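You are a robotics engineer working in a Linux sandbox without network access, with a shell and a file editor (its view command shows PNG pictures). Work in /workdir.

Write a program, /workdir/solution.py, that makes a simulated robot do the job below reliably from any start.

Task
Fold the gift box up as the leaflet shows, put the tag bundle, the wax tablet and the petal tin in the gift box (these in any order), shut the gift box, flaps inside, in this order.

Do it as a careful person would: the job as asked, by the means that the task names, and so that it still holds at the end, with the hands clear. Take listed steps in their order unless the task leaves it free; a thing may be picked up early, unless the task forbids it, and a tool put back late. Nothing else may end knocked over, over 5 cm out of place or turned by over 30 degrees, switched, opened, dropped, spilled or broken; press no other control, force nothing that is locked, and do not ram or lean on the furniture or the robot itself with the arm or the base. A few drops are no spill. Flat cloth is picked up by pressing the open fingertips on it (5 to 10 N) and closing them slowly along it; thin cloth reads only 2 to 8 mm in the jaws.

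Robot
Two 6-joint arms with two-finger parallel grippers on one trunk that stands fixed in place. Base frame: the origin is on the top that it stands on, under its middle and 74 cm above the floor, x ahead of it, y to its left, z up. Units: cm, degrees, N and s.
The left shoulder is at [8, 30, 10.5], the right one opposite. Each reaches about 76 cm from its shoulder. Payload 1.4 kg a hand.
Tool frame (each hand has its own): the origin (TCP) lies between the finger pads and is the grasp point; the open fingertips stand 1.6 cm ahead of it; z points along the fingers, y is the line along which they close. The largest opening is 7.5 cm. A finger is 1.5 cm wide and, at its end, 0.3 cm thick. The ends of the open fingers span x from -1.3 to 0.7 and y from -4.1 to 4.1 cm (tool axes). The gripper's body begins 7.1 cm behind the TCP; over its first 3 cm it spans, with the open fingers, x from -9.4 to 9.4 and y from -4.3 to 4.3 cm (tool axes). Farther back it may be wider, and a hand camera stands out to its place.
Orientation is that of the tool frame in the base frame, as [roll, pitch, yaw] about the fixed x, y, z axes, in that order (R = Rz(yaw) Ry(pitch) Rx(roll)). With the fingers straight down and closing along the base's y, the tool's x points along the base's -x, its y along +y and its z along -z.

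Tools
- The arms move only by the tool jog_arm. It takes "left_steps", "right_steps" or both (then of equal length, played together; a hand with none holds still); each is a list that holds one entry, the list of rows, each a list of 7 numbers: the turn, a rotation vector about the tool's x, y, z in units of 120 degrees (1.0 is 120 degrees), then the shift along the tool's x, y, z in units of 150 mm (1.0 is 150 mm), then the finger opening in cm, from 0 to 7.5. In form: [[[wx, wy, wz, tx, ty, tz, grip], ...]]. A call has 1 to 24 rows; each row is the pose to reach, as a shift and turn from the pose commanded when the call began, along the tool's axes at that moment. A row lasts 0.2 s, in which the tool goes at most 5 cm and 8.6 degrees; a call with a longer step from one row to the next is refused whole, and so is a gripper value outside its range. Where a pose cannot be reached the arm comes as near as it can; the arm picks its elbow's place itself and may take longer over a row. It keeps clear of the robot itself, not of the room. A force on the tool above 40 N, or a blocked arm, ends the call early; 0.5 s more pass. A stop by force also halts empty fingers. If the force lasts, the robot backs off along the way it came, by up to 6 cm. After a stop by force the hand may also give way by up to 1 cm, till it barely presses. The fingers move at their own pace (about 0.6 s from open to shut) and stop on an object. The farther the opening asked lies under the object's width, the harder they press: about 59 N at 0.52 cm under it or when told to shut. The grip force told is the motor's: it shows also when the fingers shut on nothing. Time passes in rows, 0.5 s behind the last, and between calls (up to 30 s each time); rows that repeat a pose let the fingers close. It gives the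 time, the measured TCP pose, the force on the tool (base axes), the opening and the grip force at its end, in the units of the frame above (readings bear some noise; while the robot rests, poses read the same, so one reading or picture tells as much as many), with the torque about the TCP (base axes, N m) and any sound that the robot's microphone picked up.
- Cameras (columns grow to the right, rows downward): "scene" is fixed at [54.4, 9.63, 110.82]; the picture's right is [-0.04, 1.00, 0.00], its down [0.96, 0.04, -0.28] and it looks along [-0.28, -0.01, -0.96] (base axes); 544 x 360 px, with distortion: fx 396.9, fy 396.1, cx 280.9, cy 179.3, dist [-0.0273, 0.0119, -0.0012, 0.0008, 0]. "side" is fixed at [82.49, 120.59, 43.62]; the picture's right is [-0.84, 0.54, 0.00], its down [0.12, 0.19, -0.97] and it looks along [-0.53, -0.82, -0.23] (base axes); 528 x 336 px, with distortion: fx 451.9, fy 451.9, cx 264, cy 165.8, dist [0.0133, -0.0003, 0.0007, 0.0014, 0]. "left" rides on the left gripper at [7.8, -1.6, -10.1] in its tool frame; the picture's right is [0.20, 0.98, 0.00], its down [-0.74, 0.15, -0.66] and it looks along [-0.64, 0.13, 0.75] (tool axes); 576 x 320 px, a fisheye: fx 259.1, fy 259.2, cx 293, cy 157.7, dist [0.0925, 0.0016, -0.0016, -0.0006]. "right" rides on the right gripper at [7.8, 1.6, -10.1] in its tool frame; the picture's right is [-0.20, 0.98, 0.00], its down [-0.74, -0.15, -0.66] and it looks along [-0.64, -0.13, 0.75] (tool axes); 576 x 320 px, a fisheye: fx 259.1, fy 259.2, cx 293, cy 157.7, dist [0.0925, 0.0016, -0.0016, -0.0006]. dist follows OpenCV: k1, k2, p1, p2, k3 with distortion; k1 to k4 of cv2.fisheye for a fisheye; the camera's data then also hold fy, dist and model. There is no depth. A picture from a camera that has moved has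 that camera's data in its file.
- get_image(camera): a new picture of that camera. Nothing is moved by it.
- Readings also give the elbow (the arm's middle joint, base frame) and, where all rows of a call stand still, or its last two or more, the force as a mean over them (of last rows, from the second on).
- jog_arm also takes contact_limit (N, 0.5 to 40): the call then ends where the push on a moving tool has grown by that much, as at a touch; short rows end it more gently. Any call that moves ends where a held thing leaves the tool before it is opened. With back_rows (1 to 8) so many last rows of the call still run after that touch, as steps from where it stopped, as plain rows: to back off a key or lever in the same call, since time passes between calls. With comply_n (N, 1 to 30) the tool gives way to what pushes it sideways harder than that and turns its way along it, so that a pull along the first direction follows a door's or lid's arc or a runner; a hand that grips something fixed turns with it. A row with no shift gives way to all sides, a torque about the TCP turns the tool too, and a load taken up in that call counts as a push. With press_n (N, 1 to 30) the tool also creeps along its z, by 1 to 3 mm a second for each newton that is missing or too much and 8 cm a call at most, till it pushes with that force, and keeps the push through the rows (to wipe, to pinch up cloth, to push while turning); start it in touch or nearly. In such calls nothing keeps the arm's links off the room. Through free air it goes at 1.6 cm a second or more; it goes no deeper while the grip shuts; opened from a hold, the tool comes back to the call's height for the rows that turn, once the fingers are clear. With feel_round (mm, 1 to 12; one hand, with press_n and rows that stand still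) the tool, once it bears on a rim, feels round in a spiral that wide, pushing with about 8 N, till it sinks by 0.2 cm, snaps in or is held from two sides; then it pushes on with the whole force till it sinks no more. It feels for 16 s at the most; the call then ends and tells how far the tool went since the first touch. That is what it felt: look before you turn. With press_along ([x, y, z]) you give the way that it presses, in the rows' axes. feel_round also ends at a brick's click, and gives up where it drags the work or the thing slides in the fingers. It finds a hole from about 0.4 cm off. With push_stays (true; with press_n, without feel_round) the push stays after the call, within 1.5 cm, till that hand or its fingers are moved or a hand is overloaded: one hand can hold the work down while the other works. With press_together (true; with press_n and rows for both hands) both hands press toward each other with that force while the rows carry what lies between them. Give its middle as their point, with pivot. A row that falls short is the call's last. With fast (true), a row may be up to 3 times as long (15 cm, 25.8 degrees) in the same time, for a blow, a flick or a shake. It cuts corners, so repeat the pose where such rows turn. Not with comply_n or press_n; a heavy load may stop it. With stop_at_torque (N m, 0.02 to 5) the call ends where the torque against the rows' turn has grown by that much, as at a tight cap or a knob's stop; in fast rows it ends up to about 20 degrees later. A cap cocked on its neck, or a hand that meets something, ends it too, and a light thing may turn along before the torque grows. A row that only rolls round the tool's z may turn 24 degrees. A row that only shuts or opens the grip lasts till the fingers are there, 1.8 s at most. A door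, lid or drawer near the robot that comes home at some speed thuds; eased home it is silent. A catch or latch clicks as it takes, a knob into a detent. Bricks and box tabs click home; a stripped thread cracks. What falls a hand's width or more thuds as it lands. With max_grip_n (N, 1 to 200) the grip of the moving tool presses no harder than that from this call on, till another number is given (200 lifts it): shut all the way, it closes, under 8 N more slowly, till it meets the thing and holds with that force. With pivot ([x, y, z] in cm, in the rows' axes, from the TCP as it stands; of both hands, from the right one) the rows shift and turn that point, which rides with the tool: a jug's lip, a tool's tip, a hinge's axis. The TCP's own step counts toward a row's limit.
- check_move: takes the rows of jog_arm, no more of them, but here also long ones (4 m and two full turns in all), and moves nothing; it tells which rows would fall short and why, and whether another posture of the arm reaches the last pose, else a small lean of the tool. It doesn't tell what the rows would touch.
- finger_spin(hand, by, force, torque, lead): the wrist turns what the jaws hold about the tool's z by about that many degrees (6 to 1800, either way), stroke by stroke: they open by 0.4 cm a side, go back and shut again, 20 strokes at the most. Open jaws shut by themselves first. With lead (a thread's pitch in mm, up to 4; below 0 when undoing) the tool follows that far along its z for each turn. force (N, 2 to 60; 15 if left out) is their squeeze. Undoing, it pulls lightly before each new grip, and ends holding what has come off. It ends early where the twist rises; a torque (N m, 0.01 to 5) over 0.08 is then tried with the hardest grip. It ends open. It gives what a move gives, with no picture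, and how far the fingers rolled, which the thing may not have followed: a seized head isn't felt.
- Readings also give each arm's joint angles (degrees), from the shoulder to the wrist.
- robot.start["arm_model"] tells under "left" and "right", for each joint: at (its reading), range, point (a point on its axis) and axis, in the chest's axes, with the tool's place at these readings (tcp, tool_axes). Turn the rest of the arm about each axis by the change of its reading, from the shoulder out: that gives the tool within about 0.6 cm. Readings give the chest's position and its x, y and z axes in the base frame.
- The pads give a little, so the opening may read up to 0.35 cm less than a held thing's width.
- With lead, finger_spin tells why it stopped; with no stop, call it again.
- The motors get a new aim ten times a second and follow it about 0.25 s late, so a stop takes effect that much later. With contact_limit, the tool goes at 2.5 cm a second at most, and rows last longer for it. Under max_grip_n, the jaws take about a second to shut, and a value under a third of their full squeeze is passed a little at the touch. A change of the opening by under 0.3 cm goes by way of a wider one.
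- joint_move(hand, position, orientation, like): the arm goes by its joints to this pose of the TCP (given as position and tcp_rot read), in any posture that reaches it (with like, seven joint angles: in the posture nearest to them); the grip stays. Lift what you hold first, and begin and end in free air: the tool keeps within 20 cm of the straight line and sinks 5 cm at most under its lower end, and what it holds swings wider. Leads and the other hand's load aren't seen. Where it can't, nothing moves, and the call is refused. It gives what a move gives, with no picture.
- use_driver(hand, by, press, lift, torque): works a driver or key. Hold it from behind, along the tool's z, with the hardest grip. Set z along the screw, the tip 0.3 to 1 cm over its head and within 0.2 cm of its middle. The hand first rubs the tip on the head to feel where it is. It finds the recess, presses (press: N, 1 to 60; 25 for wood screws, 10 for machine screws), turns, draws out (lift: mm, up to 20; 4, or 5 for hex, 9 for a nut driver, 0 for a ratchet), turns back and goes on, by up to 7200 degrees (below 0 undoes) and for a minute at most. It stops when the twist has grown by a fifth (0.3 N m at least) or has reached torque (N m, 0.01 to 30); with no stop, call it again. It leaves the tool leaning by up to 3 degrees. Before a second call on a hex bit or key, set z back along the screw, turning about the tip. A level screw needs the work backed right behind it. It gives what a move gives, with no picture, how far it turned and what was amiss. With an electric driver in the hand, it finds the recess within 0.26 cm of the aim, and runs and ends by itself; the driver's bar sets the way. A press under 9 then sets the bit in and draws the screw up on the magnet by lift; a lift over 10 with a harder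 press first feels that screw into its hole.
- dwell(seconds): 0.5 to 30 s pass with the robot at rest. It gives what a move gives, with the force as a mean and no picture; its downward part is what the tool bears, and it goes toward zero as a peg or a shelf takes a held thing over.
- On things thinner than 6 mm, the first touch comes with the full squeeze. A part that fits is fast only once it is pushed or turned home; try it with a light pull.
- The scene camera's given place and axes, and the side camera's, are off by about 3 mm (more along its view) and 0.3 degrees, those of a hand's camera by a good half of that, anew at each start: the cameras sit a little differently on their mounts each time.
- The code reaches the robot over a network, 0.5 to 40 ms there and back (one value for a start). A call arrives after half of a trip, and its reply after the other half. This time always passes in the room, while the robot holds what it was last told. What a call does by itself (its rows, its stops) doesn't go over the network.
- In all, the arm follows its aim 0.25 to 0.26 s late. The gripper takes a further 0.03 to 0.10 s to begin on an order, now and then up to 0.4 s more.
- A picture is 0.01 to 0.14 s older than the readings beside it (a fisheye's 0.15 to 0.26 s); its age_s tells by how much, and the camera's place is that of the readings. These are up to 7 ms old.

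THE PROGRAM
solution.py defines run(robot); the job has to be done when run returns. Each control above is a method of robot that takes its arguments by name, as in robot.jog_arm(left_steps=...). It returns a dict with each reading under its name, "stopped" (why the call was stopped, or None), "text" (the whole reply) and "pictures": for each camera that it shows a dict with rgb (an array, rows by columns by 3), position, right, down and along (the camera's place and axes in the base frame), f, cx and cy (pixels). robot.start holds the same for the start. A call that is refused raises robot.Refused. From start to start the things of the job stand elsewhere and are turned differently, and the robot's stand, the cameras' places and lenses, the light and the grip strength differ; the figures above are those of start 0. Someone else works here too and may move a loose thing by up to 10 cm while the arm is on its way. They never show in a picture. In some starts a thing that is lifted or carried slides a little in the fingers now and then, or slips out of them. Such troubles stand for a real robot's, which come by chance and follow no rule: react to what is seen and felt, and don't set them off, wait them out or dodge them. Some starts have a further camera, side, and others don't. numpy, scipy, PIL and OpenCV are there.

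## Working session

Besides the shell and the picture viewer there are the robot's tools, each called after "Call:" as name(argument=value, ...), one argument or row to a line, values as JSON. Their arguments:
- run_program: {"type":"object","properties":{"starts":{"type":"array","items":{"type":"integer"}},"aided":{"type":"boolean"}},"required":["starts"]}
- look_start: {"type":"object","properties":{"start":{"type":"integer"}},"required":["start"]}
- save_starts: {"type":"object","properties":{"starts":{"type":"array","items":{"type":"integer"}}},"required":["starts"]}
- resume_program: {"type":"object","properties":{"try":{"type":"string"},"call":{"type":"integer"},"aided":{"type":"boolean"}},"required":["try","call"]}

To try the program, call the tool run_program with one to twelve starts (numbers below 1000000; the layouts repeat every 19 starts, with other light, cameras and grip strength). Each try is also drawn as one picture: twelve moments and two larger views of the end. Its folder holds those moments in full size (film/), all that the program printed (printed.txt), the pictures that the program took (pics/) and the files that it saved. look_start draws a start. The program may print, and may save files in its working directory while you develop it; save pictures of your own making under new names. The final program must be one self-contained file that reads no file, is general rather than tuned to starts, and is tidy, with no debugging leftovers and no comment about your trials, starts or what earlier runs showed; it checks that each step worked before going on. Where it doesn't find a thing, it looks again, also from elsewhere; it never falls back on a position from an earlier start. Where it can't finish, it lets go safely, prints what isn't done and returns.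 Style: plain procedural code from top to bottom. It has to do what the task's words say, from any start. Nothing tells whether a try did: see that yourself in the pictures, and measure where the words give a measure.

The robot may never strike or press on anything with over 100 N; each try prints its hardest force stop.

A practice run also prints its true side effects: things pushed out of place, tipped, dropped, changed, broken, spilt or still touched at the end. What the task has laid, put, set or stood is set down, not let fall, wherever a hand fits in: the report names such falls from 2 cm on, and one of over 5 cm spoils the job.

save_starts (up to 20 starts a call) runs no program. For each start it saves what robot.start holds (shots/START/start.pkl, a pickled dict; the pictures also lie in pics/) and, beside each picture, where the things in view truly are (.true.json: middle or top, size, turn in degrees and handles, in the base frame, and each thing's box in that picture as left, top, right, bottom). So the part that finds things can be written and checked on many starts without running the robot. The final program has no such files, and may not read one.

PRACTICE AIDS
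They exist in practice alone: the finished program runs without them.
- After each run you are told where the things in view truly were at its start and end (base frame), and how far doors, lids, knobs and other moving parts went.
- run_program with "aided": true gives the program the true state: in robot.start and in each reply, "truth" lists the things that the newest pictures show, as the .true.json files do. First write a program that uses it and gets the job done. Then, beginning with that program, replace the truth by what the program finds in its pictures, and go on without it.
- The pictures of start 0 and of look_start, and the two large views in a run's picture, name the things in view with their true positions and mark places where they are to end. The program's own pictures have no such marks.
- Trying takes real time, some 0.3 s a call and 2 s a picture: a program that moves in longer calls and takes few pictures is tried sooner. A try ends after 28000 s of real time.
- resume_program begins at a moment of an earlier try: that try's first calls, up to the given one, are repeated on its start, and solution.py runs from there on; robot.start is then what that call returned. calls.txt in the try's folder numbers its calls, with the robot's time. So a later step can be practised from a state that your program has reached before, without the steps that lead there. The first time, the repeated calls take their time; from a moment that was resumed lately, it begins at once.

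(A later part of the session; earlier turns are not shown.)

```bash
cd /workdir; cat src/a_geom.py src/b_arm.py
```

```text
import functools
import itertools
import re

import cv2
import numpy as np
from scipy.spatial import cKDTree
from scipy.spatial.distance import cdist
from scipy.spatial.transform import Rotation

HANDS = ("left", "right")
SIDE = {"left": 1, "right": -1}
OTHER = {"left": "right", "right": "left"}
NEAR = {1: "left", -1: "right"}
UP = np.array([0.0, 0.0, 1.0])

WORLD = {}  # the robot, its last readings, the box's pose and folds, the things on the table
ARM = {}    # for each hand: its geometry, its calibration and what it was last told


class Unfinished(Exception):
    """What keeps the job from being done."""


# ---------------------------------------------------------------- geometry

def unit(v):
    v = np.asarray(v, float)
    return v / np.linalg.norm(v)


def pose(R, p):
    T = np.zeros(np.broadcast_shapes(np.shape(R)[:-2], np.shape(p)[:-1]) + (4, 4))
    T[..., :3, :3], T[..., :3, 3], T[..., 3, 3] = R, p, 1
    return T


def shifted(p):
    return pose(np.eye(3), p)


def turn(axis, degrees):
    x, y, z = unit(axis)
    K = np.array([[0, -z, y], [z, 0, -x], [-y, x, 0]])
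    angle = np.radians(degrees)[..., None, None]
    return np.eye(3) + np.sin(angle) * K + (1 - np.cos(angle)) * (K @ K)


def about(point, axis, degrees):
    R = turn(axis, degrees)
    return pose(R, point - R @ np.asarray(point, float))


def nudge(x):
    """A motion given as three shifts in cm and a rotation vector in degrees."""
    return pose(cv2.Rodrigues(np.radians(x[3:6]))[0], x[:3])


def on_table(x, y, yaw):
    return pose(turn(UP, yaw), [x, y, 0])


def yaw_of(T):
    return np.degrees(np.arctan2(T[1, 0], T[0, 0]))


def inverse(T):
    return np.linalg.inv(T)


def apply(T, points):
    """Points carried by a pose, or by each of a row of poses."""
    points = np.asarray(points, float)
    if points.ndim == 1:
        return T[..., :3, :3] @ points + T[..., :3, 3]
    return points @ np.swapaxes(T[..., :3, :3], -1, -2) + T[..., None, :3, 3]


def between(A, B):
    D = inverse(A) @ B
    return np.concatenate([D[..., :3, 3], Rotation.from_matrix(D[..., :3, :3]).as_rotvec(degrees=True)], -1)


def heading(azimuth, dip=0.0):
    a, d = np.radians([azimuth, dip])
    return np.array([np.cos(a) * np.cos(d), np.sin(a) * np.cos(d), -np.sin(d)])


def facing(z, x):
    """The orientation whose z is z and whose x is as near x as can be."""
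    z = unit(z)
    x = unit(x - z * (z @ x))
    return np.column_stack([x, np.cross(z, x), z])


def placed(R, at, point):
    """The pose of orientation R that has its own `point` at `at`."""
    return pose(R, np.asarray(at, float) - R @ np.asarray(point, float))

# ---------------------------------------------------------------- the arms

JOINTS = [0, 1, 3, 4, 5, 6]
STIFFNESS = np.radians([80, 80, 80, 10, 10, 10])         # N m per degree of lag
FRICTION = np.array([0.42, 0.9, 0.9, 0.75, 0.62, 0.58])  # degrees that a joint trails its aim
MOST_LAG = 23                                            # degrees that the tool may trail its aim without counting as blocked
PLAY = 0.18                                              # degrees that a link trails its motor
DRAG = np.array([0, 0, 0, 0.7, 0, 0])                    # rows that it trails the others
SAG = np.array([0, 0.08, 0.28, 0.15, 0.15, 0])           # degrees per N m, unseen by the motors
SQUARE = np.array([0.0, 0, 90, 90, 90, 0])               # the posture with every axis along one of the base's
LINK_MIDDLES = (np.eye(6) + np.eye(6, k=1))[:5] / 2
BORNE = np.triu(np.ones((6, 6))) * [0, 1.5, 1.0, 0.45, 0.4, 0.7]  # kg of each link that each joint bears
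WIDE = 7.5
TIP = np.array([-0.1, 0.0, 1.6])


def set_up_arm(hand, start):
    model = start["arm_model"][hand]
    chest = pose(np.array(start["chest axes"]).T, start["chest position"])
    tool = pose(Rotation.from_matrix(np.array(model["tool_axes"]).T).as_matrix(), model["tcp"])
    ARM[hand] = arm = {
        "points": apply(chest, model["point"])[JOINTS],
        "axes": np.array([unit(chest[:3, :3] @ model["axis"][j]) for j in JOINTS]),
        "zero": np.array(model["at"])[JOINTS],
        "home": np.array(model["at"])[JOINTS],
        "range": np.maximum(np.array(model["range"])[JOINTS], [[-360], [-70], [-360], [-360], [-360], [-360]]),
        "tool": chest @ tool,
        "push": np.zeros(3),
        "lead": np.zeros(6),
        "slack": np.zeros(6),
        "grip": WIDE,
        "failed": [],
        "stuck": np.zeros((0, 6)),
        "told": read_pose(hand),
    }
    tool, points, axes = chain(hand, SQUARE)
    points[:, 1] = points[0, 1]
    arm.update(zero=SQUARE, tool=tool, points=points, axes=np.round(axes))
    arm["mount"] = inverse(read_pose(hand)) @ given_camera(start["pictures"][hand])
    arm["home load"] = weight_load(hand, arm["home"])
    arm["aim"] = read_joints(hand)
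    set_errors(hand, np.zeros(15))


def link_motions(hand, q):
    """How each link of the ideal arm has moved from the square posture."""
    arm = ARM[hand]
    return list(itertools.accumulate(map(about, arm["points"], arm["axes"], np.moveaxis(q - arm["zero"], -1, 0)), np.matmul))


def chain(hand, q):
    """Tool pose, joint points and joint axes of the ideal arm."""
    arm, links = ARM[hand], link_motions(hand, q)
    return (links[-1] @ arm["tool"], np.stack([apply(T, point) for T, point in zip(links, arm["points"])], -2),
            np.stack([T[..., :3, :3] @ axis for T, axis in zip(links, arm["axes"])], -2))


def solve_chain(hand, T):
    """Joint angles of the ideal arm for the tool pose T. Out of reach, they lie beyond the joints' stops."""
    arm = ARM[hand]
    base, shoulder, elbow, bend, swivel, roll = arm["points"]
    wrist = np.r_[roll[:2], swivel[2]]
    upper, fore, short = (complex(v[2], v[0]) for v in (elbow - shoulder, bend - elbow, wrist - bend))
    D = T @ inverse(arm["tool"])
    x, y, z = np.moveaxis(apply(D, wrist) - base, -1, 0)
    swung = np.degrees(np.arctan2(y, x))
    M = turn(UP, -swung) @ D[..., :3, :3]
    pitch = np.arctan2(M[..., 0, 2], M[..., 2, 2])
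    span = z + 1j * np.hypot(x, y) - complex(*(shoulder - base)[[2, 0]]) - short * np.exp(1j * pitch)
    cosine = (np.abs(span) ** 2 - abs(upper) ** 2 - abs(fore) ** 2) / (2 * abs(upper * fore))
    third = np.where(cosine < 0.98, np.arccos(np.clip(cosine, -1, 1)), -2) - np.angle(fore / upper)
    second = np.angle(span / (upper + fore * np.exp(1j * third)))
    angles = np.stack([np.radians(swung), second, third, pitch - second - third,
                       -np.arcsin(np.clip(M[..., 1, 2], -1, 1)), np.arctan2(M[..., 1, 0], M[..., 1, 1])], -1)
    return SQUARE + np.degrees(angles) * np.sign(arm["axes"].sum(1))


def weight_load(hand, q):
    """Torque of the arm's own weight on each joint, N m."""
    T, points, axes = chain(hand, q)
    centres = np.concatenate([LINK_MIDDLES @ points, apply(T, [[-4, 0, -9]])], -2)
    moments = BORNE @ centres - BORNE.sum(1)[:, None] * points
    return 0.0981 * (moments[..., 0] * axes[..., 1] - moments[..., 1] * axes[..., 0])


def set_errors(hand, errors):
    """errors: six joint offsets, the tool's shift in the home posture, and the camera's slip on its mount."""
    arm = ARM[hand]
    arm["errors"] = errors
    arm["shift"] = chain(hand, arm["home"])[0][:3, 3] - chain(hand, arm["home"] + errors[:6])[0][:3, 3] + errors[6:9]


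def unseen(hand, q):
    arm = ARM[hand]
    return arm["errors"][:6] + arm["slack"] + SAG * (weight_load(hand, q) - arm["home load"])


def true_pose(hand, q):
    """Where the tool truly is when the motors read q."""
    return shifted(ARM[hand]["shift"]) @ chain(hand, q + unseen(hand, q))[0]


def joints_for(hand, T):
    """What the motors must read for the tool to be truly at T."""
    q = solve_chain(hand, shifted(-ARM[hand]["shift"]) @ T)
    return q - unseen(hand, q)


def room(hand, q):
    """Degrees from q to the nearest stop of a joint."""
    return np.minimum(q - ARM[hand]["range"][:, 0], ARM[hand]["range"][:, 1] - q).min(-1)


def read_pose(hand):
    readings = WORLD["readings"]
    R = Rotation.from_euler("xyz", readings[hand + "_tcp_rot"], degrees=True).as_matrix()
    return pose(R, readings[hand + "_position"])


def read_joints(hand):
    return solve_chain(hand, read_pose(hand))


def where(hand):
    return true_pose(hand, read_joints(hand))


def aimed(hand):
    return true_pose(hand, ARM[hand]["aim"])


def note(reply):
    WORLD["readings"].update(reply)
    WORLD["clicks"] += str(reply.get("heard")).count("click")
    return reply


def fill_in(paths, step, spin, least=1):
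    """Poses along straight lines through the given ones, `step` cm and `spin` degrees apart at most, and how far along each is."""
    paths = np.array(paths)
    gaps = np.array([between(path[:-1], path[1:]) for path in paths])
    sizes = np.maximum(np.linalg.norm(gaps[..., :3], axis=2) / step, np.linalg.norm(gaps[..., 3:], axis=2) / spin)
    counts = np.ceil(np.maximum(sizes.max(0), least) - 0.01).astype(int)
    parts = [(k, (i + 1) / count) for k, count in enumerate(counts) for i in range(count)]
    return [np.array([path[k] @ nudge(own[k] * t) for k, t in parts]) for path, own in zip(paths, gaps)], np.sum(parts, 1)


def levers(hand, q):
    """How far the fingertips go for a radian of each joint."""
    T, points, axes = chain(hand, q)
    return np.cross(axes, apply(T, TIP)[..., None, :] - points)


def lag_for(hand, qs, pushes):
    """How far the soft joints must be told beyond their places for the fingertips to push like that, or as hard as they can."""
    lags = (levers(hand, qs) * np.asarray(pushes)[:, None]).sum(2) / 100 / STIFFNESS
    return lags / np.maximum(1, np.abs(lags[:, 1:4].sum(1, keepdims=True)) / MOST_LAG)


def halted():
    """Note that a move has failed, so that the next begins where the arms are."""
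    for hand in HANDS:
        ARM[hand].update(aim=read_joints(hand), lead=np.zeros(6), push=np.zeros(3))
    return False


def send(poses, grips, **options):
    """Tell both arms their poses and openings, row by row.
    Card that springs from the jaws stops a call, and so may a joint that sticks; the rest is then sent again."""
    reasons = "left the tool|was blocked;"
    while len(grips[0]):
        poses, along = fill_in([[ARM[hand]["told"], *own] for hand, own in zip(HANDS, poses)], 4.5, 7.5)
        grips, steps, done = np.clip(grips, 0, WIDE)[:, np.ceil(along - 1.001).astype(int)], {}, 24
        for hand, own, grip in zip(HANDS, poses, grips):
            moves = between(ARM[hand]["told"], own[:done])
            steps[hand + "_steps"] = [np.c_[moves[:, 3:] / 120, moves[:, :3] / 15, grip[:done]].tolist()]
        try:
            reply = note(WORLD["robot"].jog_arm(**steps, **options))
        except WORLD["robot"].Refused:
            return halted()
        short = re.search(r"(\w+) hand out of reach.*?row (\d+)", reply["text"])
        for hand, own in zip(HANDS, poses):
            last = own[:int(short[2]) if short else done][-1]
            held_up = short and short[1] == hand and not ARM[hand]["push"].any()
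            ARM[hand]["told"] = read_pose(hand) if reply["stopped"] or held_up else last
        if reply["stopped"] or short:
            passing = re.search(r"in row (\d+).*(%s)" % reasons, reply["text"])
            if not passing or "leant on" in reply["text"]:
                return halted()
            done, reasons = int(passing[1]) - 1, "left the tool"
        poses, grips = [own[done:] for own in poses], grips[:, done:]
    return True


def play(rows, **options):
    """Run rows of joint angles, openings and pushes. Each joint is led by its friction and by the lag that gives the push."""
    count = len(next(iter(rows.values()))[0])
    poses, grips = ({hand: [ARM[hand][key]] * count for hand in HANDS} for key in ("told", "grip"))
    for hand, (qs, grips[hand], pushes) in rows.items():
        leads = [ARM[hand]["lead"]]
        for change in np.diff(qs, axis=0, prepend=[read_joints(hand)]):
            leads.append(np.clip(leads[-1] + 6 * change, -FRICTION, FRICTION))
        poses[hand] = chain(hand, qs + leads[1:] + lag_for(hand, qs, pushes) + DRAG * np.diff(qs, axis=0, append=qs[-1:]))[0]
        ARM[hand].update(aim=qs[-1], lead=leads[-1], push=pushes[-1], grip=grips[hand][-1])
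    return send(list(poses.values()), list(grips.values()), **options)


def stop(T, grip, push=(0, 0, 0), step=2.0, **more):
    """A point of a hand's path: its pose, its opening, the force it exerts, and the cm a row on the way there."""
    return {"pose": T, "grip": grip, "push": np.array(push, float), "step": step, **more}


def here(hand):
    return stop(aimed(hand), ARM[hand]["grip"], ARM[hand]["push"])


def follow(paths, rest=0, **options):
    """Move hands together in straight lines through the stops of their paths."""
    poses, grips, pushes, steps = (np.array([[point[key] for point in [here(hand)] + path] for hand, path in paths.items()])
                                   for key in ("pose", "grip", "push", "step"))
    ramps = np.maximum(1, np.linalg.norm(np.diff(pushes, axis=1), axis=2).max(0) / 5)
    poses, along = fill_in(poses, steps[:, 1:], 5, ramps)
    keep, marks, rows = np.minimum(np.arange(len(along) + rest), len(along) - 1), np.arange(grips.shape[1]), {}
    for k, hand in enumerate(paths):
        qs = joints_for(hand, poses[k][keep])
        if room(hand, qs).min() < 0:
            return False
        rows[hand] = (qs, np.interp(along[keep], marks, grips[k]),
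                      np.array([np.interp(along[keep], marks, part) for part in pushes[k].T]).T)
    return play(rows, **options)


def missing_push(hand, axes):
    """The force that would bring the fingertips from where they are to where they should be, along those axes."""
    arms = levers(hand, ARM[hand]["aim"]) * axes
    softness = arms.T @ (arms / STIFFNESS[:, None]) * np.radians(0.01) + 0.08 * np.eye(3)
    return np.linalg.solve(softness, (apply(aimed(hand), TIP) - apply(where(hand), TIP)) * axes)


def holds(hand, width):
    return width[0] < WORLD["readings"][hand + "_width"] < width[1]


def work(paths, **options):
    """Run paths side by side. A stop of the first may ask to `rest` some rows, `wait` some seconds, `insist` with up to so many N,
    begin a stroke only `unless` so many clicks were heard, or check the `width` that the jaws hold. False if cut short or that check fails."""
    worker, first = next(iter(paths)), 0
    extra = {hand: np.zeros(3) for hand in paths}
    for last, point in enumerate(paths[worker], 1):
        if WORLD["clicks"] >= point.get("unless", np.inf) and not ARM[worker]["push"].any():
            first = last
        if first == last or last < len(paths[worker]) and not {"rest", "insist"} & set(point):
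            continue
        most = point.get("insist", 0)
        extra = {hand: more * most / max(np.max(most), np.linalg.norm(more), 1) for hand, more in extra.items()}
        parts = {hand: [dict(each, push=each["push"] + extra[hand]) for each in paths[hand][first:last]] for hand in paths}
        done = follow(parts, point.get("rest", 0), **options)
        tell("  %d" % last, *paths)  # DEV
        if not done or not holds(worker, point.get("width", (-9, 99))):
            return False
        if "wait" in point:
            note(WORLD["robot"].dwell(seconds=point["wait"]))
        extra = {hand: more + missing_push(hand, np.sign(most)) for hand, more in extra.items()}
        first = last
    return True


def swing(hand, way, grip, rest=1):
    """Move a hand by its joints through the postures of `way`."""
    way = np.array([ARM[hand]["aim"], *way])
    fine = np.vstack([np.linspace(a, b, 9) for a, b in zip(way, way[1:])])
    poses = chain(hand, fine)[0]
    gaps = between(poses[:-1], poses[1:])
    rows = np.r_[0, np.cumsum(np.maximum(np.linalg.norm(gaps[:, :3], axis=1) / 3, np.linalg.norm(gaps[:, 3:], axis=1) / 5.5))]
    count = int(rows[-1]) + 1
    times = np.r_[0.4, np.arange(1, count), count - 0.4, [count] * (rest + 1)] * rows[-1] / count
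    qs = np.array([np.interp(times, rows, joint) for joint in fine.T]).T
    return play({hand: (qs, np.full(len(qs), float(grip)), np.zeros((len(qs), 3)))})
```

```bash
cd /workdir; cat src/g_job.py
```

```text
# ---------------------------------------------------------------- steps
# A step has the ways to make it, notes what it is expected to bring about, and tells whether it is made.

SLOTS = {"tag bundle": (-0.6, 4.6, 0), "wax tablet": (-0.4, -5.1, 0), "petal tin": (-0.3, -0.6, 90)}


def folding(label, result, least, ways, *arguments, handy=2.8):
    """A fold is made once the angles named in its expected result add up to `least`."""
    return {"label": label, "ways": lambda: ways(*arguments), "loose": list(result), "handy": handy,
            "expect": lambda: WORLD.update(folds={**WORLD["folds"], **result}),
            "made": lambda: sum(WORLD["folds"][name] for name in result) >= least}


def shifting(goal):
    ways = ways_to_carry if is_tray() else ways_to_drag
    return {"label": "move the box within reach", "ways": lambda: ways(goal), "expect": lambda: move_box(goal), "loose": ["box"],
            "made": lambda: is_near(WORLD["box"], {"pose": goal}), "handy": 3.0}


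def putting(name, label, goals, made, means):
    def expect():
        WORLD["things"] = {**WORLD["things"], **{name: goal for _, goal in goals()[:1]}}

    return {"label": label, "ways": lambda: (way for ways in means for way in ways(name, goals())), "expect": expect, "loose": [name],
            "made": made, "handy": 3.0}


def packing(name):
    def is_packed():
        x, y, _ = apply(inverse(WORLD["box"]) @ WORLD["things"][name], filling(name)[:, :3]).T
        return -5.5 < x.min() and x.max() < 4.2 and np.abs(y).max() < 8

    def slots():
        x, y, yaw = SLOTS[name]
        if name not in OBLONG and all(map(is_inside, OBLONG)):
            y = (y + np.mean(aisle())) / 2
        return [(0, WORLD["box"] @ shifted(CARD * UP) @ on_table(x, y, yaw))] * bool(stands_safely())

    return putting(name, "put the %s in" % name, slots, is_packed, [ways_to_put])


def aisle():
    """Where along the box the two oblong things face each other."""
    middles = np.array([apply(inverse(WORLD["box"]), WORLD["things"][name][:3, 3])[1] for name in OBLONG])
    return middles - np.sign(middles) * [THINGS[name][1] / 2 for name in OBLONG]


def spreading():
    def expect():
        for name, now, wanted in zip(OBLONG, aisle(), (2.9, -3.9)):
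            WORLD["things"] = {**WORLD["things"], name: shifted((wanted - now) * WORLD["box"][:3, 1]) @ WORLD["things"][name]}

    return {"label": "make room for the tin", "ways": ways_to_spread, "expect": expect, "loose": OBLONG, "handy": 3.0,
            "made": lambda: is_inside("petal tin") or np.ptp(aisle()) > 6.1 and all(map(is_inside, OBLONG))}


def parking(name, ground):
    return putting(name, "move the %s aside" % name, lambda: free_spots(name, ground, 5),
                   lambda: is_inside(name) or cdist(ground, footprint(name)).min() > 2.4, [ways_to_put, ways_to_slide])


def fetching(name):
    return putting(name, "get the %s into the open" % name, lambda: free_spots(name, swept_ground(WORLD["box"]), max(0, cramp(WORLD["things"][name]) - 2)),
                   lambda: True, [ways_to_put, ways_to_slide])


TRAY = [folding("raise a side", {("side", s): 83}, 68, ways_to_raise_side, s) for s in (1, -1)] \
    + [dict(folding("turn an ear in", {(ear, s): 81}, least, ways_to_turn_ear, (ear, s)), loose=[("side", s), (ear, s)])
       for s in (1, -1) for ear, least in (("front ear", 66), ("back ear", 76))] \
    + [folding("raise the front wall", {"front": 52, "top": 1}, 38, ways_to_raise_front),
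       folding("crease the front wall's top", {"top": 47, "inner": 6}, 36, ways_to_crease_top),
       dict(folding("lock the inner wall", LOCKED, 0, ways_to_roll_wall),
            made=is_tray, loose=["front", "top", "inner", ("back ear", 1), ("back ear", -1)])]
BACK = [folding("raise the back wall", {"back": 48, "lid": 0}, 30, ways_to_raise_back)]
TABS = dict(TRAY[-1], label="press the tabs home", ways=ways_to_press_home, loose=["front", "top", "inner"])
LID = [folding("turn a wing in", {("wing", s): 84}, 74, ways_to_turn_wing, s) for s in (1, -1)] \
    + [folding("turn the flap in", {"flap": 70}, 48, ways_to_turn_flap)]
SHUT = [folding("shut the lid", {"back": 87, "lid": 93}, 169, ways_to_shut, handy=1.5)]


def set_bounds(pictures):
    """The room behind, right and left that is known to be free: up to a wall that is seen, far out where the floor is seen,
    and otherwise what the robot and the things take up."""
    balls = np.vstack([arm_balls(hand, ARM[hand]["home"], WIDE) + [0, 0, 0, 1.5] for hand in HANDS]
                      + [[*ARM[hand]["points"][0], 9] for hand in HANDS] + [[*T[:3, 3], 10] for T in WORLD["things"].values()] + [[0, 0, 0, 9]])
    ahead, aside, _ = apply(inverse(WORLD["table"]), balls[:, :3]).T
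    taken = {s: (s * aside + balls[:, 3]).max() for s in (-1, 1)}
    sides = [s * (most + 50 if WORLD["open"][s] else (find_wall(pictures, s) or most + 1) - 1) for s, most in taken.items()]
    WORLD["bounds"] = ((ahead - balls[:, 3]).min(), *sides)


def footprint(name, spot=None):
    return apply(WORLD["things"][name] if spot is None else spot, filling(name)[:, :3])[:, :2]


def cramp(spot):
    """How many cm nearer to the mast, an arm's foot or a wall, and farther back, a spot is than a hand would like."""
    place, aside, (_, right, left) = spot[:2, 3], (inverse(WORLD["table"]) @ spot)[1, 3], WORLD["bounds"]
    near = max(0, 17 - np.linalg.norm(place + [2, 0]), *(21 - np.linalg.norm(place - ARM[hand]["points"][0][:2]) for hand in HANDS))
    return near + max(0, right + 13 - aside, aside + 13 - left) + max(0, 8 - place[0], abs(place[1]) - 24 - place[0]) / 3


def free_spots(name, ground, most):
    """The best few spots for a thing, with their costs: surely on the table, clear of that ground and of the other things, and cramped so much at most."""
    start, spots = WORLD["things"][name], []
    known = apply(inverse(WORLD["table"]), [0 * UP, *(T[:3, 3] for T in WORLD["things"].values()), *(ARM[hand]["points"][0] for hand in HANDS)])
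    taken = np.vstack([ground] + [footprint(other) for other in THINGS if other != name])
    for way, azimuth in itertools.product((3.5, 6, 9, 13, 18, 25, 35, 50), range(0, 360, 15)):
        spot = shifted(way * heading(azimuth)) @ start
        (ahead, aside, _), clearance = apply(inverse(WORLD["table"]), spot[:3, 3]), cdist(taken, footprint(name, spot)).min()
        if known[:, 0].min() < ahead < -5.5 and known[:, 1].min() - 2.5 < aside < known[:, 1].max() + 2.5 and clearance > 3.5 and cramp(spot) <= most:
            spots.append((way / 40 + cramp(spot) / 4 + 4 / min(clearance, 12) - 0.4, spot))
    spots.sort(key=lambda spot: spot[0])
    return [spot for k, spot in enumerate(spots) if all(np.linalg.norm(spot[1] - other) > 2 for _, other in spots[:k])][:8]


def stands_at_edge():
    """Poses of the blank with its front over the table's edge, the handiest first."""
    middle = apply(inverse(WORLD["table"]), [20, 0, 0])[1]
    return [WORLD["table"] @ shifted([-2, middle + aside, 0]) for aside in (0, 1.5, -1.5, 4, -4, 7, -7, 11, -11)]


def stands_on_table():
    """Poses of the tray on the table that it can be taken to without touching the mast, the handiest first."""
    points = np.vstack(list(box_points(np.eye(4), WORLD["folds"]).values()))
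    wide = 1 if WORLD["open"][1] or not WORLD["open"][-1] else -1
    handy = [(23, -9, -90), (22, -11, -103), (21, -8, -90), (23, -4, -82), (22, -3, -120), (22, -5, -65), (19, -9, -105), (22, 4, -60)]
    others = list(itertools.product((20, 25), (-7, 0, 7), (0, -40, -85, -120)))
    for s, (x, y, yaw) in [(s, stand) for stands in (handy, others) for s in (wide, -wide) for stand in stands]:
        box = on_table(x, y * s, yaw * s)
        beyond = apply(inverse(WORLD["table"]) @ box, GRIDS["floor"])[:, 0].max()
        if beyond < 2 and min(gap(carried(T, np.c_[points, 0 * points[:, 0]]), MAST) for T in on_the_way(box, 20)[3:]) > 0.5:
            yield box


def plan(step):
    return cheapest(map(choose, step["ways"]()))


def plan_from_here(step):
    """The best of a step's plans that begin where the hands are."""
    ways = ({hand: [option for option in options[hand] if is_near(aimed(hand), option[1][0])] for hand in options} for options in step["ways"]())
    return cheapest(map(choose, ways))


def swept_ground(goal):
    """The points of the table that the box passes low over on its way to a goal."""
    points = np.vstack(list(box_points(np.eye(4), WORLD["folds"]).values()))
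    return np.vstack([apply(box, points[points[:, 2] < 4])[:, :2] for box in on_the_way(goal, 8)])


def clearing(goal):
    """The steps that move aside what lies in the box's way to a goal."""
    return [step for step in (parking(name, swept_ground(goal)) for name in THINGS) if not step["made"]()]


def state():
    return {key: WORLD[key] for key in ("box", "folds", "things")}


def rehearse(given, steps):
    """The costs of as many of the steps as could be made in a row, once the given ones are made."""
    real, costs = state(), []
    for step in given:
        step["expect"]()
    for step in steps:
        cost = plan(step)[0]
        if cost >= IMPOSSIBLE:
            break
        costs.append(cost / step["handy"])
        step["expect"]()
    WORLD.update(real)
    return costs


def stand_cost(goal, steps):
    """What the steps would cost with the box standing there: more for things that must give way, and for steps that can't be made."""
    moves = [] if goal is WORLD["box"] else clearing(goal) + [shifting(goal)]
    costs = rehearse(moves, steps)
    ahead = rehearse([], moves) if costs else []
    if costs: print("   rehearse", goal[:2, 3], "%.0f" % yaw_of(goal), np.round(ahead, 1), np.round(costs, 1))  # DEV
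    if not costs or len(ahead) < len(moves):
        return np.inf
    return 1.8 * max(costs + ahead) + 0.6 * np.mean(costs) + 0.8 * len(moves[1:]) + 3 * (1 - len(costs) / len(steps)) ** 0.5


def relocate(stands, steps):
    """Take the box to the stand that suits the steps best, if there is one."""
    cost, goal = cheapest((stand_cost(box, steps), box) for box in itertools.chain([WORLD["box"]], stands()))
    if cost < np.inf and goal is not WORLD["box"]:
        make(clearing(goal))
        attempt(shifting(goal))


# ---------------------------------------------------------------- carrying steps out

def retire():
    """Both hands go to where they wait, the higher one first."""
    hands = sorted(HANDS, key=lambda hand: -aimed(hand)[2, 3])
    done = any(all([reach(hand, rest_stop(hand), np.inf) for hand in hands]) for _ in range(3))
    for hand in HANDS:
        ARM[hand]["slack"] = np.zeros(6)
    return done


def views(hand, count):
    """Stops with ample room from which a hand's camera sees the box, in postures as unlike each other as can be."""
    chance, shape = np.random.default_rng(0), box_shape()
    target = apply(WORLD["box"], [-3, 0, shape[0].maxes[2]])
    R, distances = Rotation.from_quat(chance.normal(size=(9000, 4))).as_matrix(), chance.uniform(20, 38, 9000)
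    sights = np.outer(distances, [-0.35, 0, 0.94]) + ARM[hand]["mount"][:3, 3]
    tools = pose(R, target + chance.normal(0, [3, 3, 0], (9000, 3)) - np.einsum("nij,nj->ni", R, sights))
    qs = joints_for(hand, tools)
    good = (room(hand, qs) > 12) & (np.abs(qs[:, 0]) < 80) & (tools[:, 2, 3] > target[2] + 9) & (tools[:, 2, 2] < -0.5)
    options = [(distance / 100, [stop(T, WIDE, shape=shape)]) for distance, T in zip(distances[good], tools[good])]
    stops = [path[0] for cost, path in shortlist(hand, options, 16 * count) if cost < 1.5]
    postures, chosen = np.array([joints_for(hand, point["pose"]) * [1, 1, 1, 1, 1, 0.6] for point in stops]), [0] * bool(stops)
    while len(chosen) < min(count, len(stops)):
        chosen.append(cdist(postures, postures[chosen]).min(1).argmax())
    return [stops[k] for k in sorted(chosen, key=lambda k: postures[k, 5])]


def tour(hand, stops, camera):
    """A camera's pictures with the hand at each of the stops that it can get to."""
    retire()
    return [look(camera) for point in stops if shortlist(hand, [(0, [dict(point, shape=box_shape())])], 1) and reach(hand, point)]


def look_round(count):
    """Pictures by each hand from so many sides of the box, and of the scene with each arm swung aside and with both at rest."""
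    pictures = [picture for hand in HANDS for picture in tour(hand, views(hand, count), hand)]
    pictures += [picture for hand in HANDS for picture in tour(hand, [rest_stop(hand, 70)], "scene")]
    retire()
    return pictures + [look("scene")]


def look_aside():
    """Pictures by each hand of the table beyond its arm, which hides it from the scene's camera."""
    return [picture for hand in HANDS for picture in tour(hand, [rest_stop(hand, 12, (-35, 32, -5, 33, 98))], hand)]


def examine(pictures, loose, other):
    """Take stock from these pictures and the scene's; failing that, look again from elsewhere."""
    return observe(pictures + [look("scene")], loose, other) or observe(look_round(2), loose, other) \
        or observe(look_aside() + look_round(1), loose, other)


def back_out(hand, path):
    """Stop pushing, take what has been lifted back the way it came, let go and draw the fingers back."""
    poses, width = [aimed(hand)], WORLD["readings"][hand + "_width"]
    grip = min(WIDE, width + 1.5 * (0.05 < width < 3 or width > ARM[hand]["grip"] + 0.04))
    if "lifts" in path[0] and width > ARM[hand]["grip"] + 0.4:
        reached = np.argmin([np.linalg.norm(point["pose"] - poses[0]) + 0.6 * k for k, point in enumerate(path[2:])])
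        poses = [point["pose"] for point in path[reached + 2:1:-1]]
    follow({hand: [stop(T, ARM[hand]["grip"], step=1.0) for T in poses]}, rest=1)
    T = aimed(hand)
    follow({hand: [stop(T, grip)]}, rest=2)
    for way in (-5 * T[:3, 2], 5 * UP, -3 * T[:3, 2], 3 * UP):
        if follow({hand: [stop(shifted(way) @ T, grip, step=1.0), stop(shifted(1.5 * way + 2 * UP) @ T, grip, step=1.0)]}):
            break


def shut_lid(paths):
    """Plough the lid over, tuck its flap in till it is seen to be behind the front wall, and only then press the lid home."""
    behind, ahead = paths

    def run_rows(rows):
        return work({behind: lid_path(paths[behind][0]["stance"], rows), ahead: front_path(paths[ahead][0]["stance"], rows)})

    going = work({hand: path[:4 + len(PLOUGHING)] for hand, path in paths.items()})
    for _ in range(3):
        if going and run_rows(TUCKING):
            WORLD["folds"] = {**WORLD["folds"], "back": 90, "lid": 88, "flap": 88}
            observe([look(ahead), look(behind), look("scene")], ["lid", "flap"], WORLD["folds"])
            if WORLD["folds"]["lid"] > 80 and WORLD["folds"]["flap"] > 75:
                return run_rows(PRESSING)
        going = going and run_rows(LIFTING)
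    return False


def perform(paths):
    """Run the working hand's path, while the other waits, holds the box down, or runs its own in step."""
    worker, helper = paths
    if len(paths[helper]) == len(paths[worker]):
        return shut_lid(paths) if "stance" in paths[worker][0] else work(paths)
    if len(paths[helper]) == 1:
        return work({worker: paths[worker]}, max_grip_n=paths[worker][0].get("squeeze", 25))
    return follow({helper: paths[helper]}) and work({worker: paths[worker]}, max_grip_n=200) and follow({helper: paths[helper][-2::-1]})


def shun(paths):
    """Note that these paths have failed."""
    for hand, path in paths.items():
        ARM[hand]["failed"] = [*ARM[hand]["failed"], inverse(WORLD["box"]) @ path[0]["pose"]]


def approach(step, limit):
    """Bring the hands to a step, look again from there and plan it anew. Gives that plan, if one costs about the limit at most."""
    for _ in range(4):
        cost, paths = plan(step)
        show(step["label"], cost, paths)  # DEV
        if cost >= limit:
            break
        there = retire() and all(reach(hand, paths[hand][0]) for hand in reversed(paths))
        pictures = [look(hand) for hand in paths if len(paths[hand]) > 1]
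        if examine(pictures, [name for name in step["loose"] if name in THINGS], WORLD["folds"]) and there:
            for picture in pictures:
                ARM[picture["camera"]]["slack"] = picture["slack"]
            true_cost, true_paths = plan_from_here(step)
            if true_cost > cost + 0.7: show("  anew", true_cost, true_paths)  # DEV
            if true_cost < min(cost + 2, IMPOSSIBLE):
                return true_paths
        shun(paths)
    retire()
    return None


def attempt(step, limit=IMPOSSIBLE):
    """Run a step and look at what came of it. False if there is no way to do it, or its outcome isn't made out."""
    paths = approach(step, limit)
    if not paths:
        return False
    before, busy = state(), [hand for hand in paths if len(paths[hand]) > 1]
    WORLD["clicks"] *= is_tray()
    performed, other = perform(paths), before["folds"]
    step["expect"]()
    if not performed:
        print("   FAILED")  # DEV
        other = WORLD["folds"]
        WORLD.update(before)
        for hand in busy:
            back_out(hand, paths[hand])
    pictures = [look(hand) for hand in busy]
    retire()
    seen = examine(pictures, step["loose"], other)
    tell("after " + step["label"], full=True)  # DEV
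    shun(paths)
    if step["made"]():
        for hand in HANDS:
            ARM[hand]["failed"] = []
    if not seen:
        raise Unfinished("could not see what came of trying to " + step["label"])
    return True


def get_at(steps, stands):
    """Attempt the first of the steps. Where that isn't handy, its thing is first slid into the open, or the box moved."""
    names, limit = [name for name in THINGS if name in steps[0]["loose"] and not is_inside(name)], steps[0]["handy"]
    for more in range(3):
        fetches = [fetching(name) for name in names if more or cramp(WORLD["things"][name]) > 3.5]
        if attempt(steps[0], limit + more) or any(map(attempt, fetches)) and attempt(steps[0], limit + more):
            return True
        relocate(stands, fetches * (more == 1) + steps)
    return attempt(steps[0])


def make(steps, stands=list):
    """Make the steps in their order, each till it is seen to be made."""
    tries = [0] * len(steps)
    while due := [k for k, step in enumerate(steps) if not step["made"]()]:
        step, tries[due[0]] = steps[due[0]], tries[due[0]] + 1
        if tries[due[0]] > 4 or not get_at([steps[k] for k in due], stands):
            raise Unfinished("could not " + step["label"])


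# ---------------------------------------------------------------- the job

def calibrate():
    """Look at the flat blank from all round, to learn where the hands truly are. Gives the pictures once they all agree."""
    for _ in range(3):
        pictures = look_round(6)
        search_box(pictures[-1:], range(-180, 180, 15))
        fit_calibration(pictures)
        print("cal", len(pictures), np.array([outline_share([picture]) for picture in pictures]), ARM["left"]["errors"][:9], ARM["right"]["errors"][:9])  # DEV
        cameras = [picture["camera"] for picture in pictures]
        if min(map(cameras.count, HANDS)) > 2 and all(outline_share([picture]) > 0.5 for picture in pictures):
            return pictures
        for hand in HANDS:
            set_errors(hand, np.zeros(15))
    raise Unfinished("could not make out the flat gift box")


def survey(robot):
    """Find the blank, the table's edge and the things."""
    WORLD.update(robot=robot, readings=dict(robot.start), slip=np.zeros(6), box=np.eye(4), folds=dict.fromkeys(FOLDS, 0.0), things={}, clicks=0)
    for hand in HANDS:
        set_up_arm(hand, robot.start)
    scene = develop(robot.start["pictures"]["scene"], "scene")
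    search_box([scene], range(-180, 180, 15))
    WORLD["table"], WORLD["open"] = find_table(scene)
    set_bounds([scene])
    pictures = calibrate()
    for name in THINGS:
        if not (find_thing(pictures[::-1], name, 65) or find_thing(look_aside() + look_round(1), name, 65)):
            raise Unfinished("could not find the " + name)
    checked(pictures, list(THINGS), dict(WORLD), WORLD["folds"], True)  # DEV
    set_bounds(pictures)


def seat_tabs():
    """Press the front wall's tabs home till both have clicked. A wall that springs open at that is locked anew."""
    for _ in range(3):
        get_at([TABS], stands_on_table)
        if is_tray() and WORLD["clicks"] > 1:
            break
        make(TRAY[-1:], stands_at_edge)


def pack():
    """Put the oblong things in, the handier first, or failing that the other, and the tin between them. Gives those steps."""
    first, second, tin = map(packing, [*sorted(OBLONG, key=lambda name: cramp(WORLD["things"][name])), "petal tin"])
    try:
        make([first, second, spreading(), tin], stands_on_table)
    except Unfinished:
        make([second, first, tin], stands_on_table)
    return [first, second, tin]


def run(robot):
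    try:
        survey(robot)
        make(TRAY, stands_at_edge)
        seat_tabs()
        make(BACK, stands_on_table)
        seat_tabs()
        make(LID, stands_on_table)
        seat_tabs()
        make(pack() + LID + SHUT, stands_on_table)
        print("Done: the gift box is folded, packed and shut.")
    except Unfinished as reason:
        print("Not done: %s." % reason)
```

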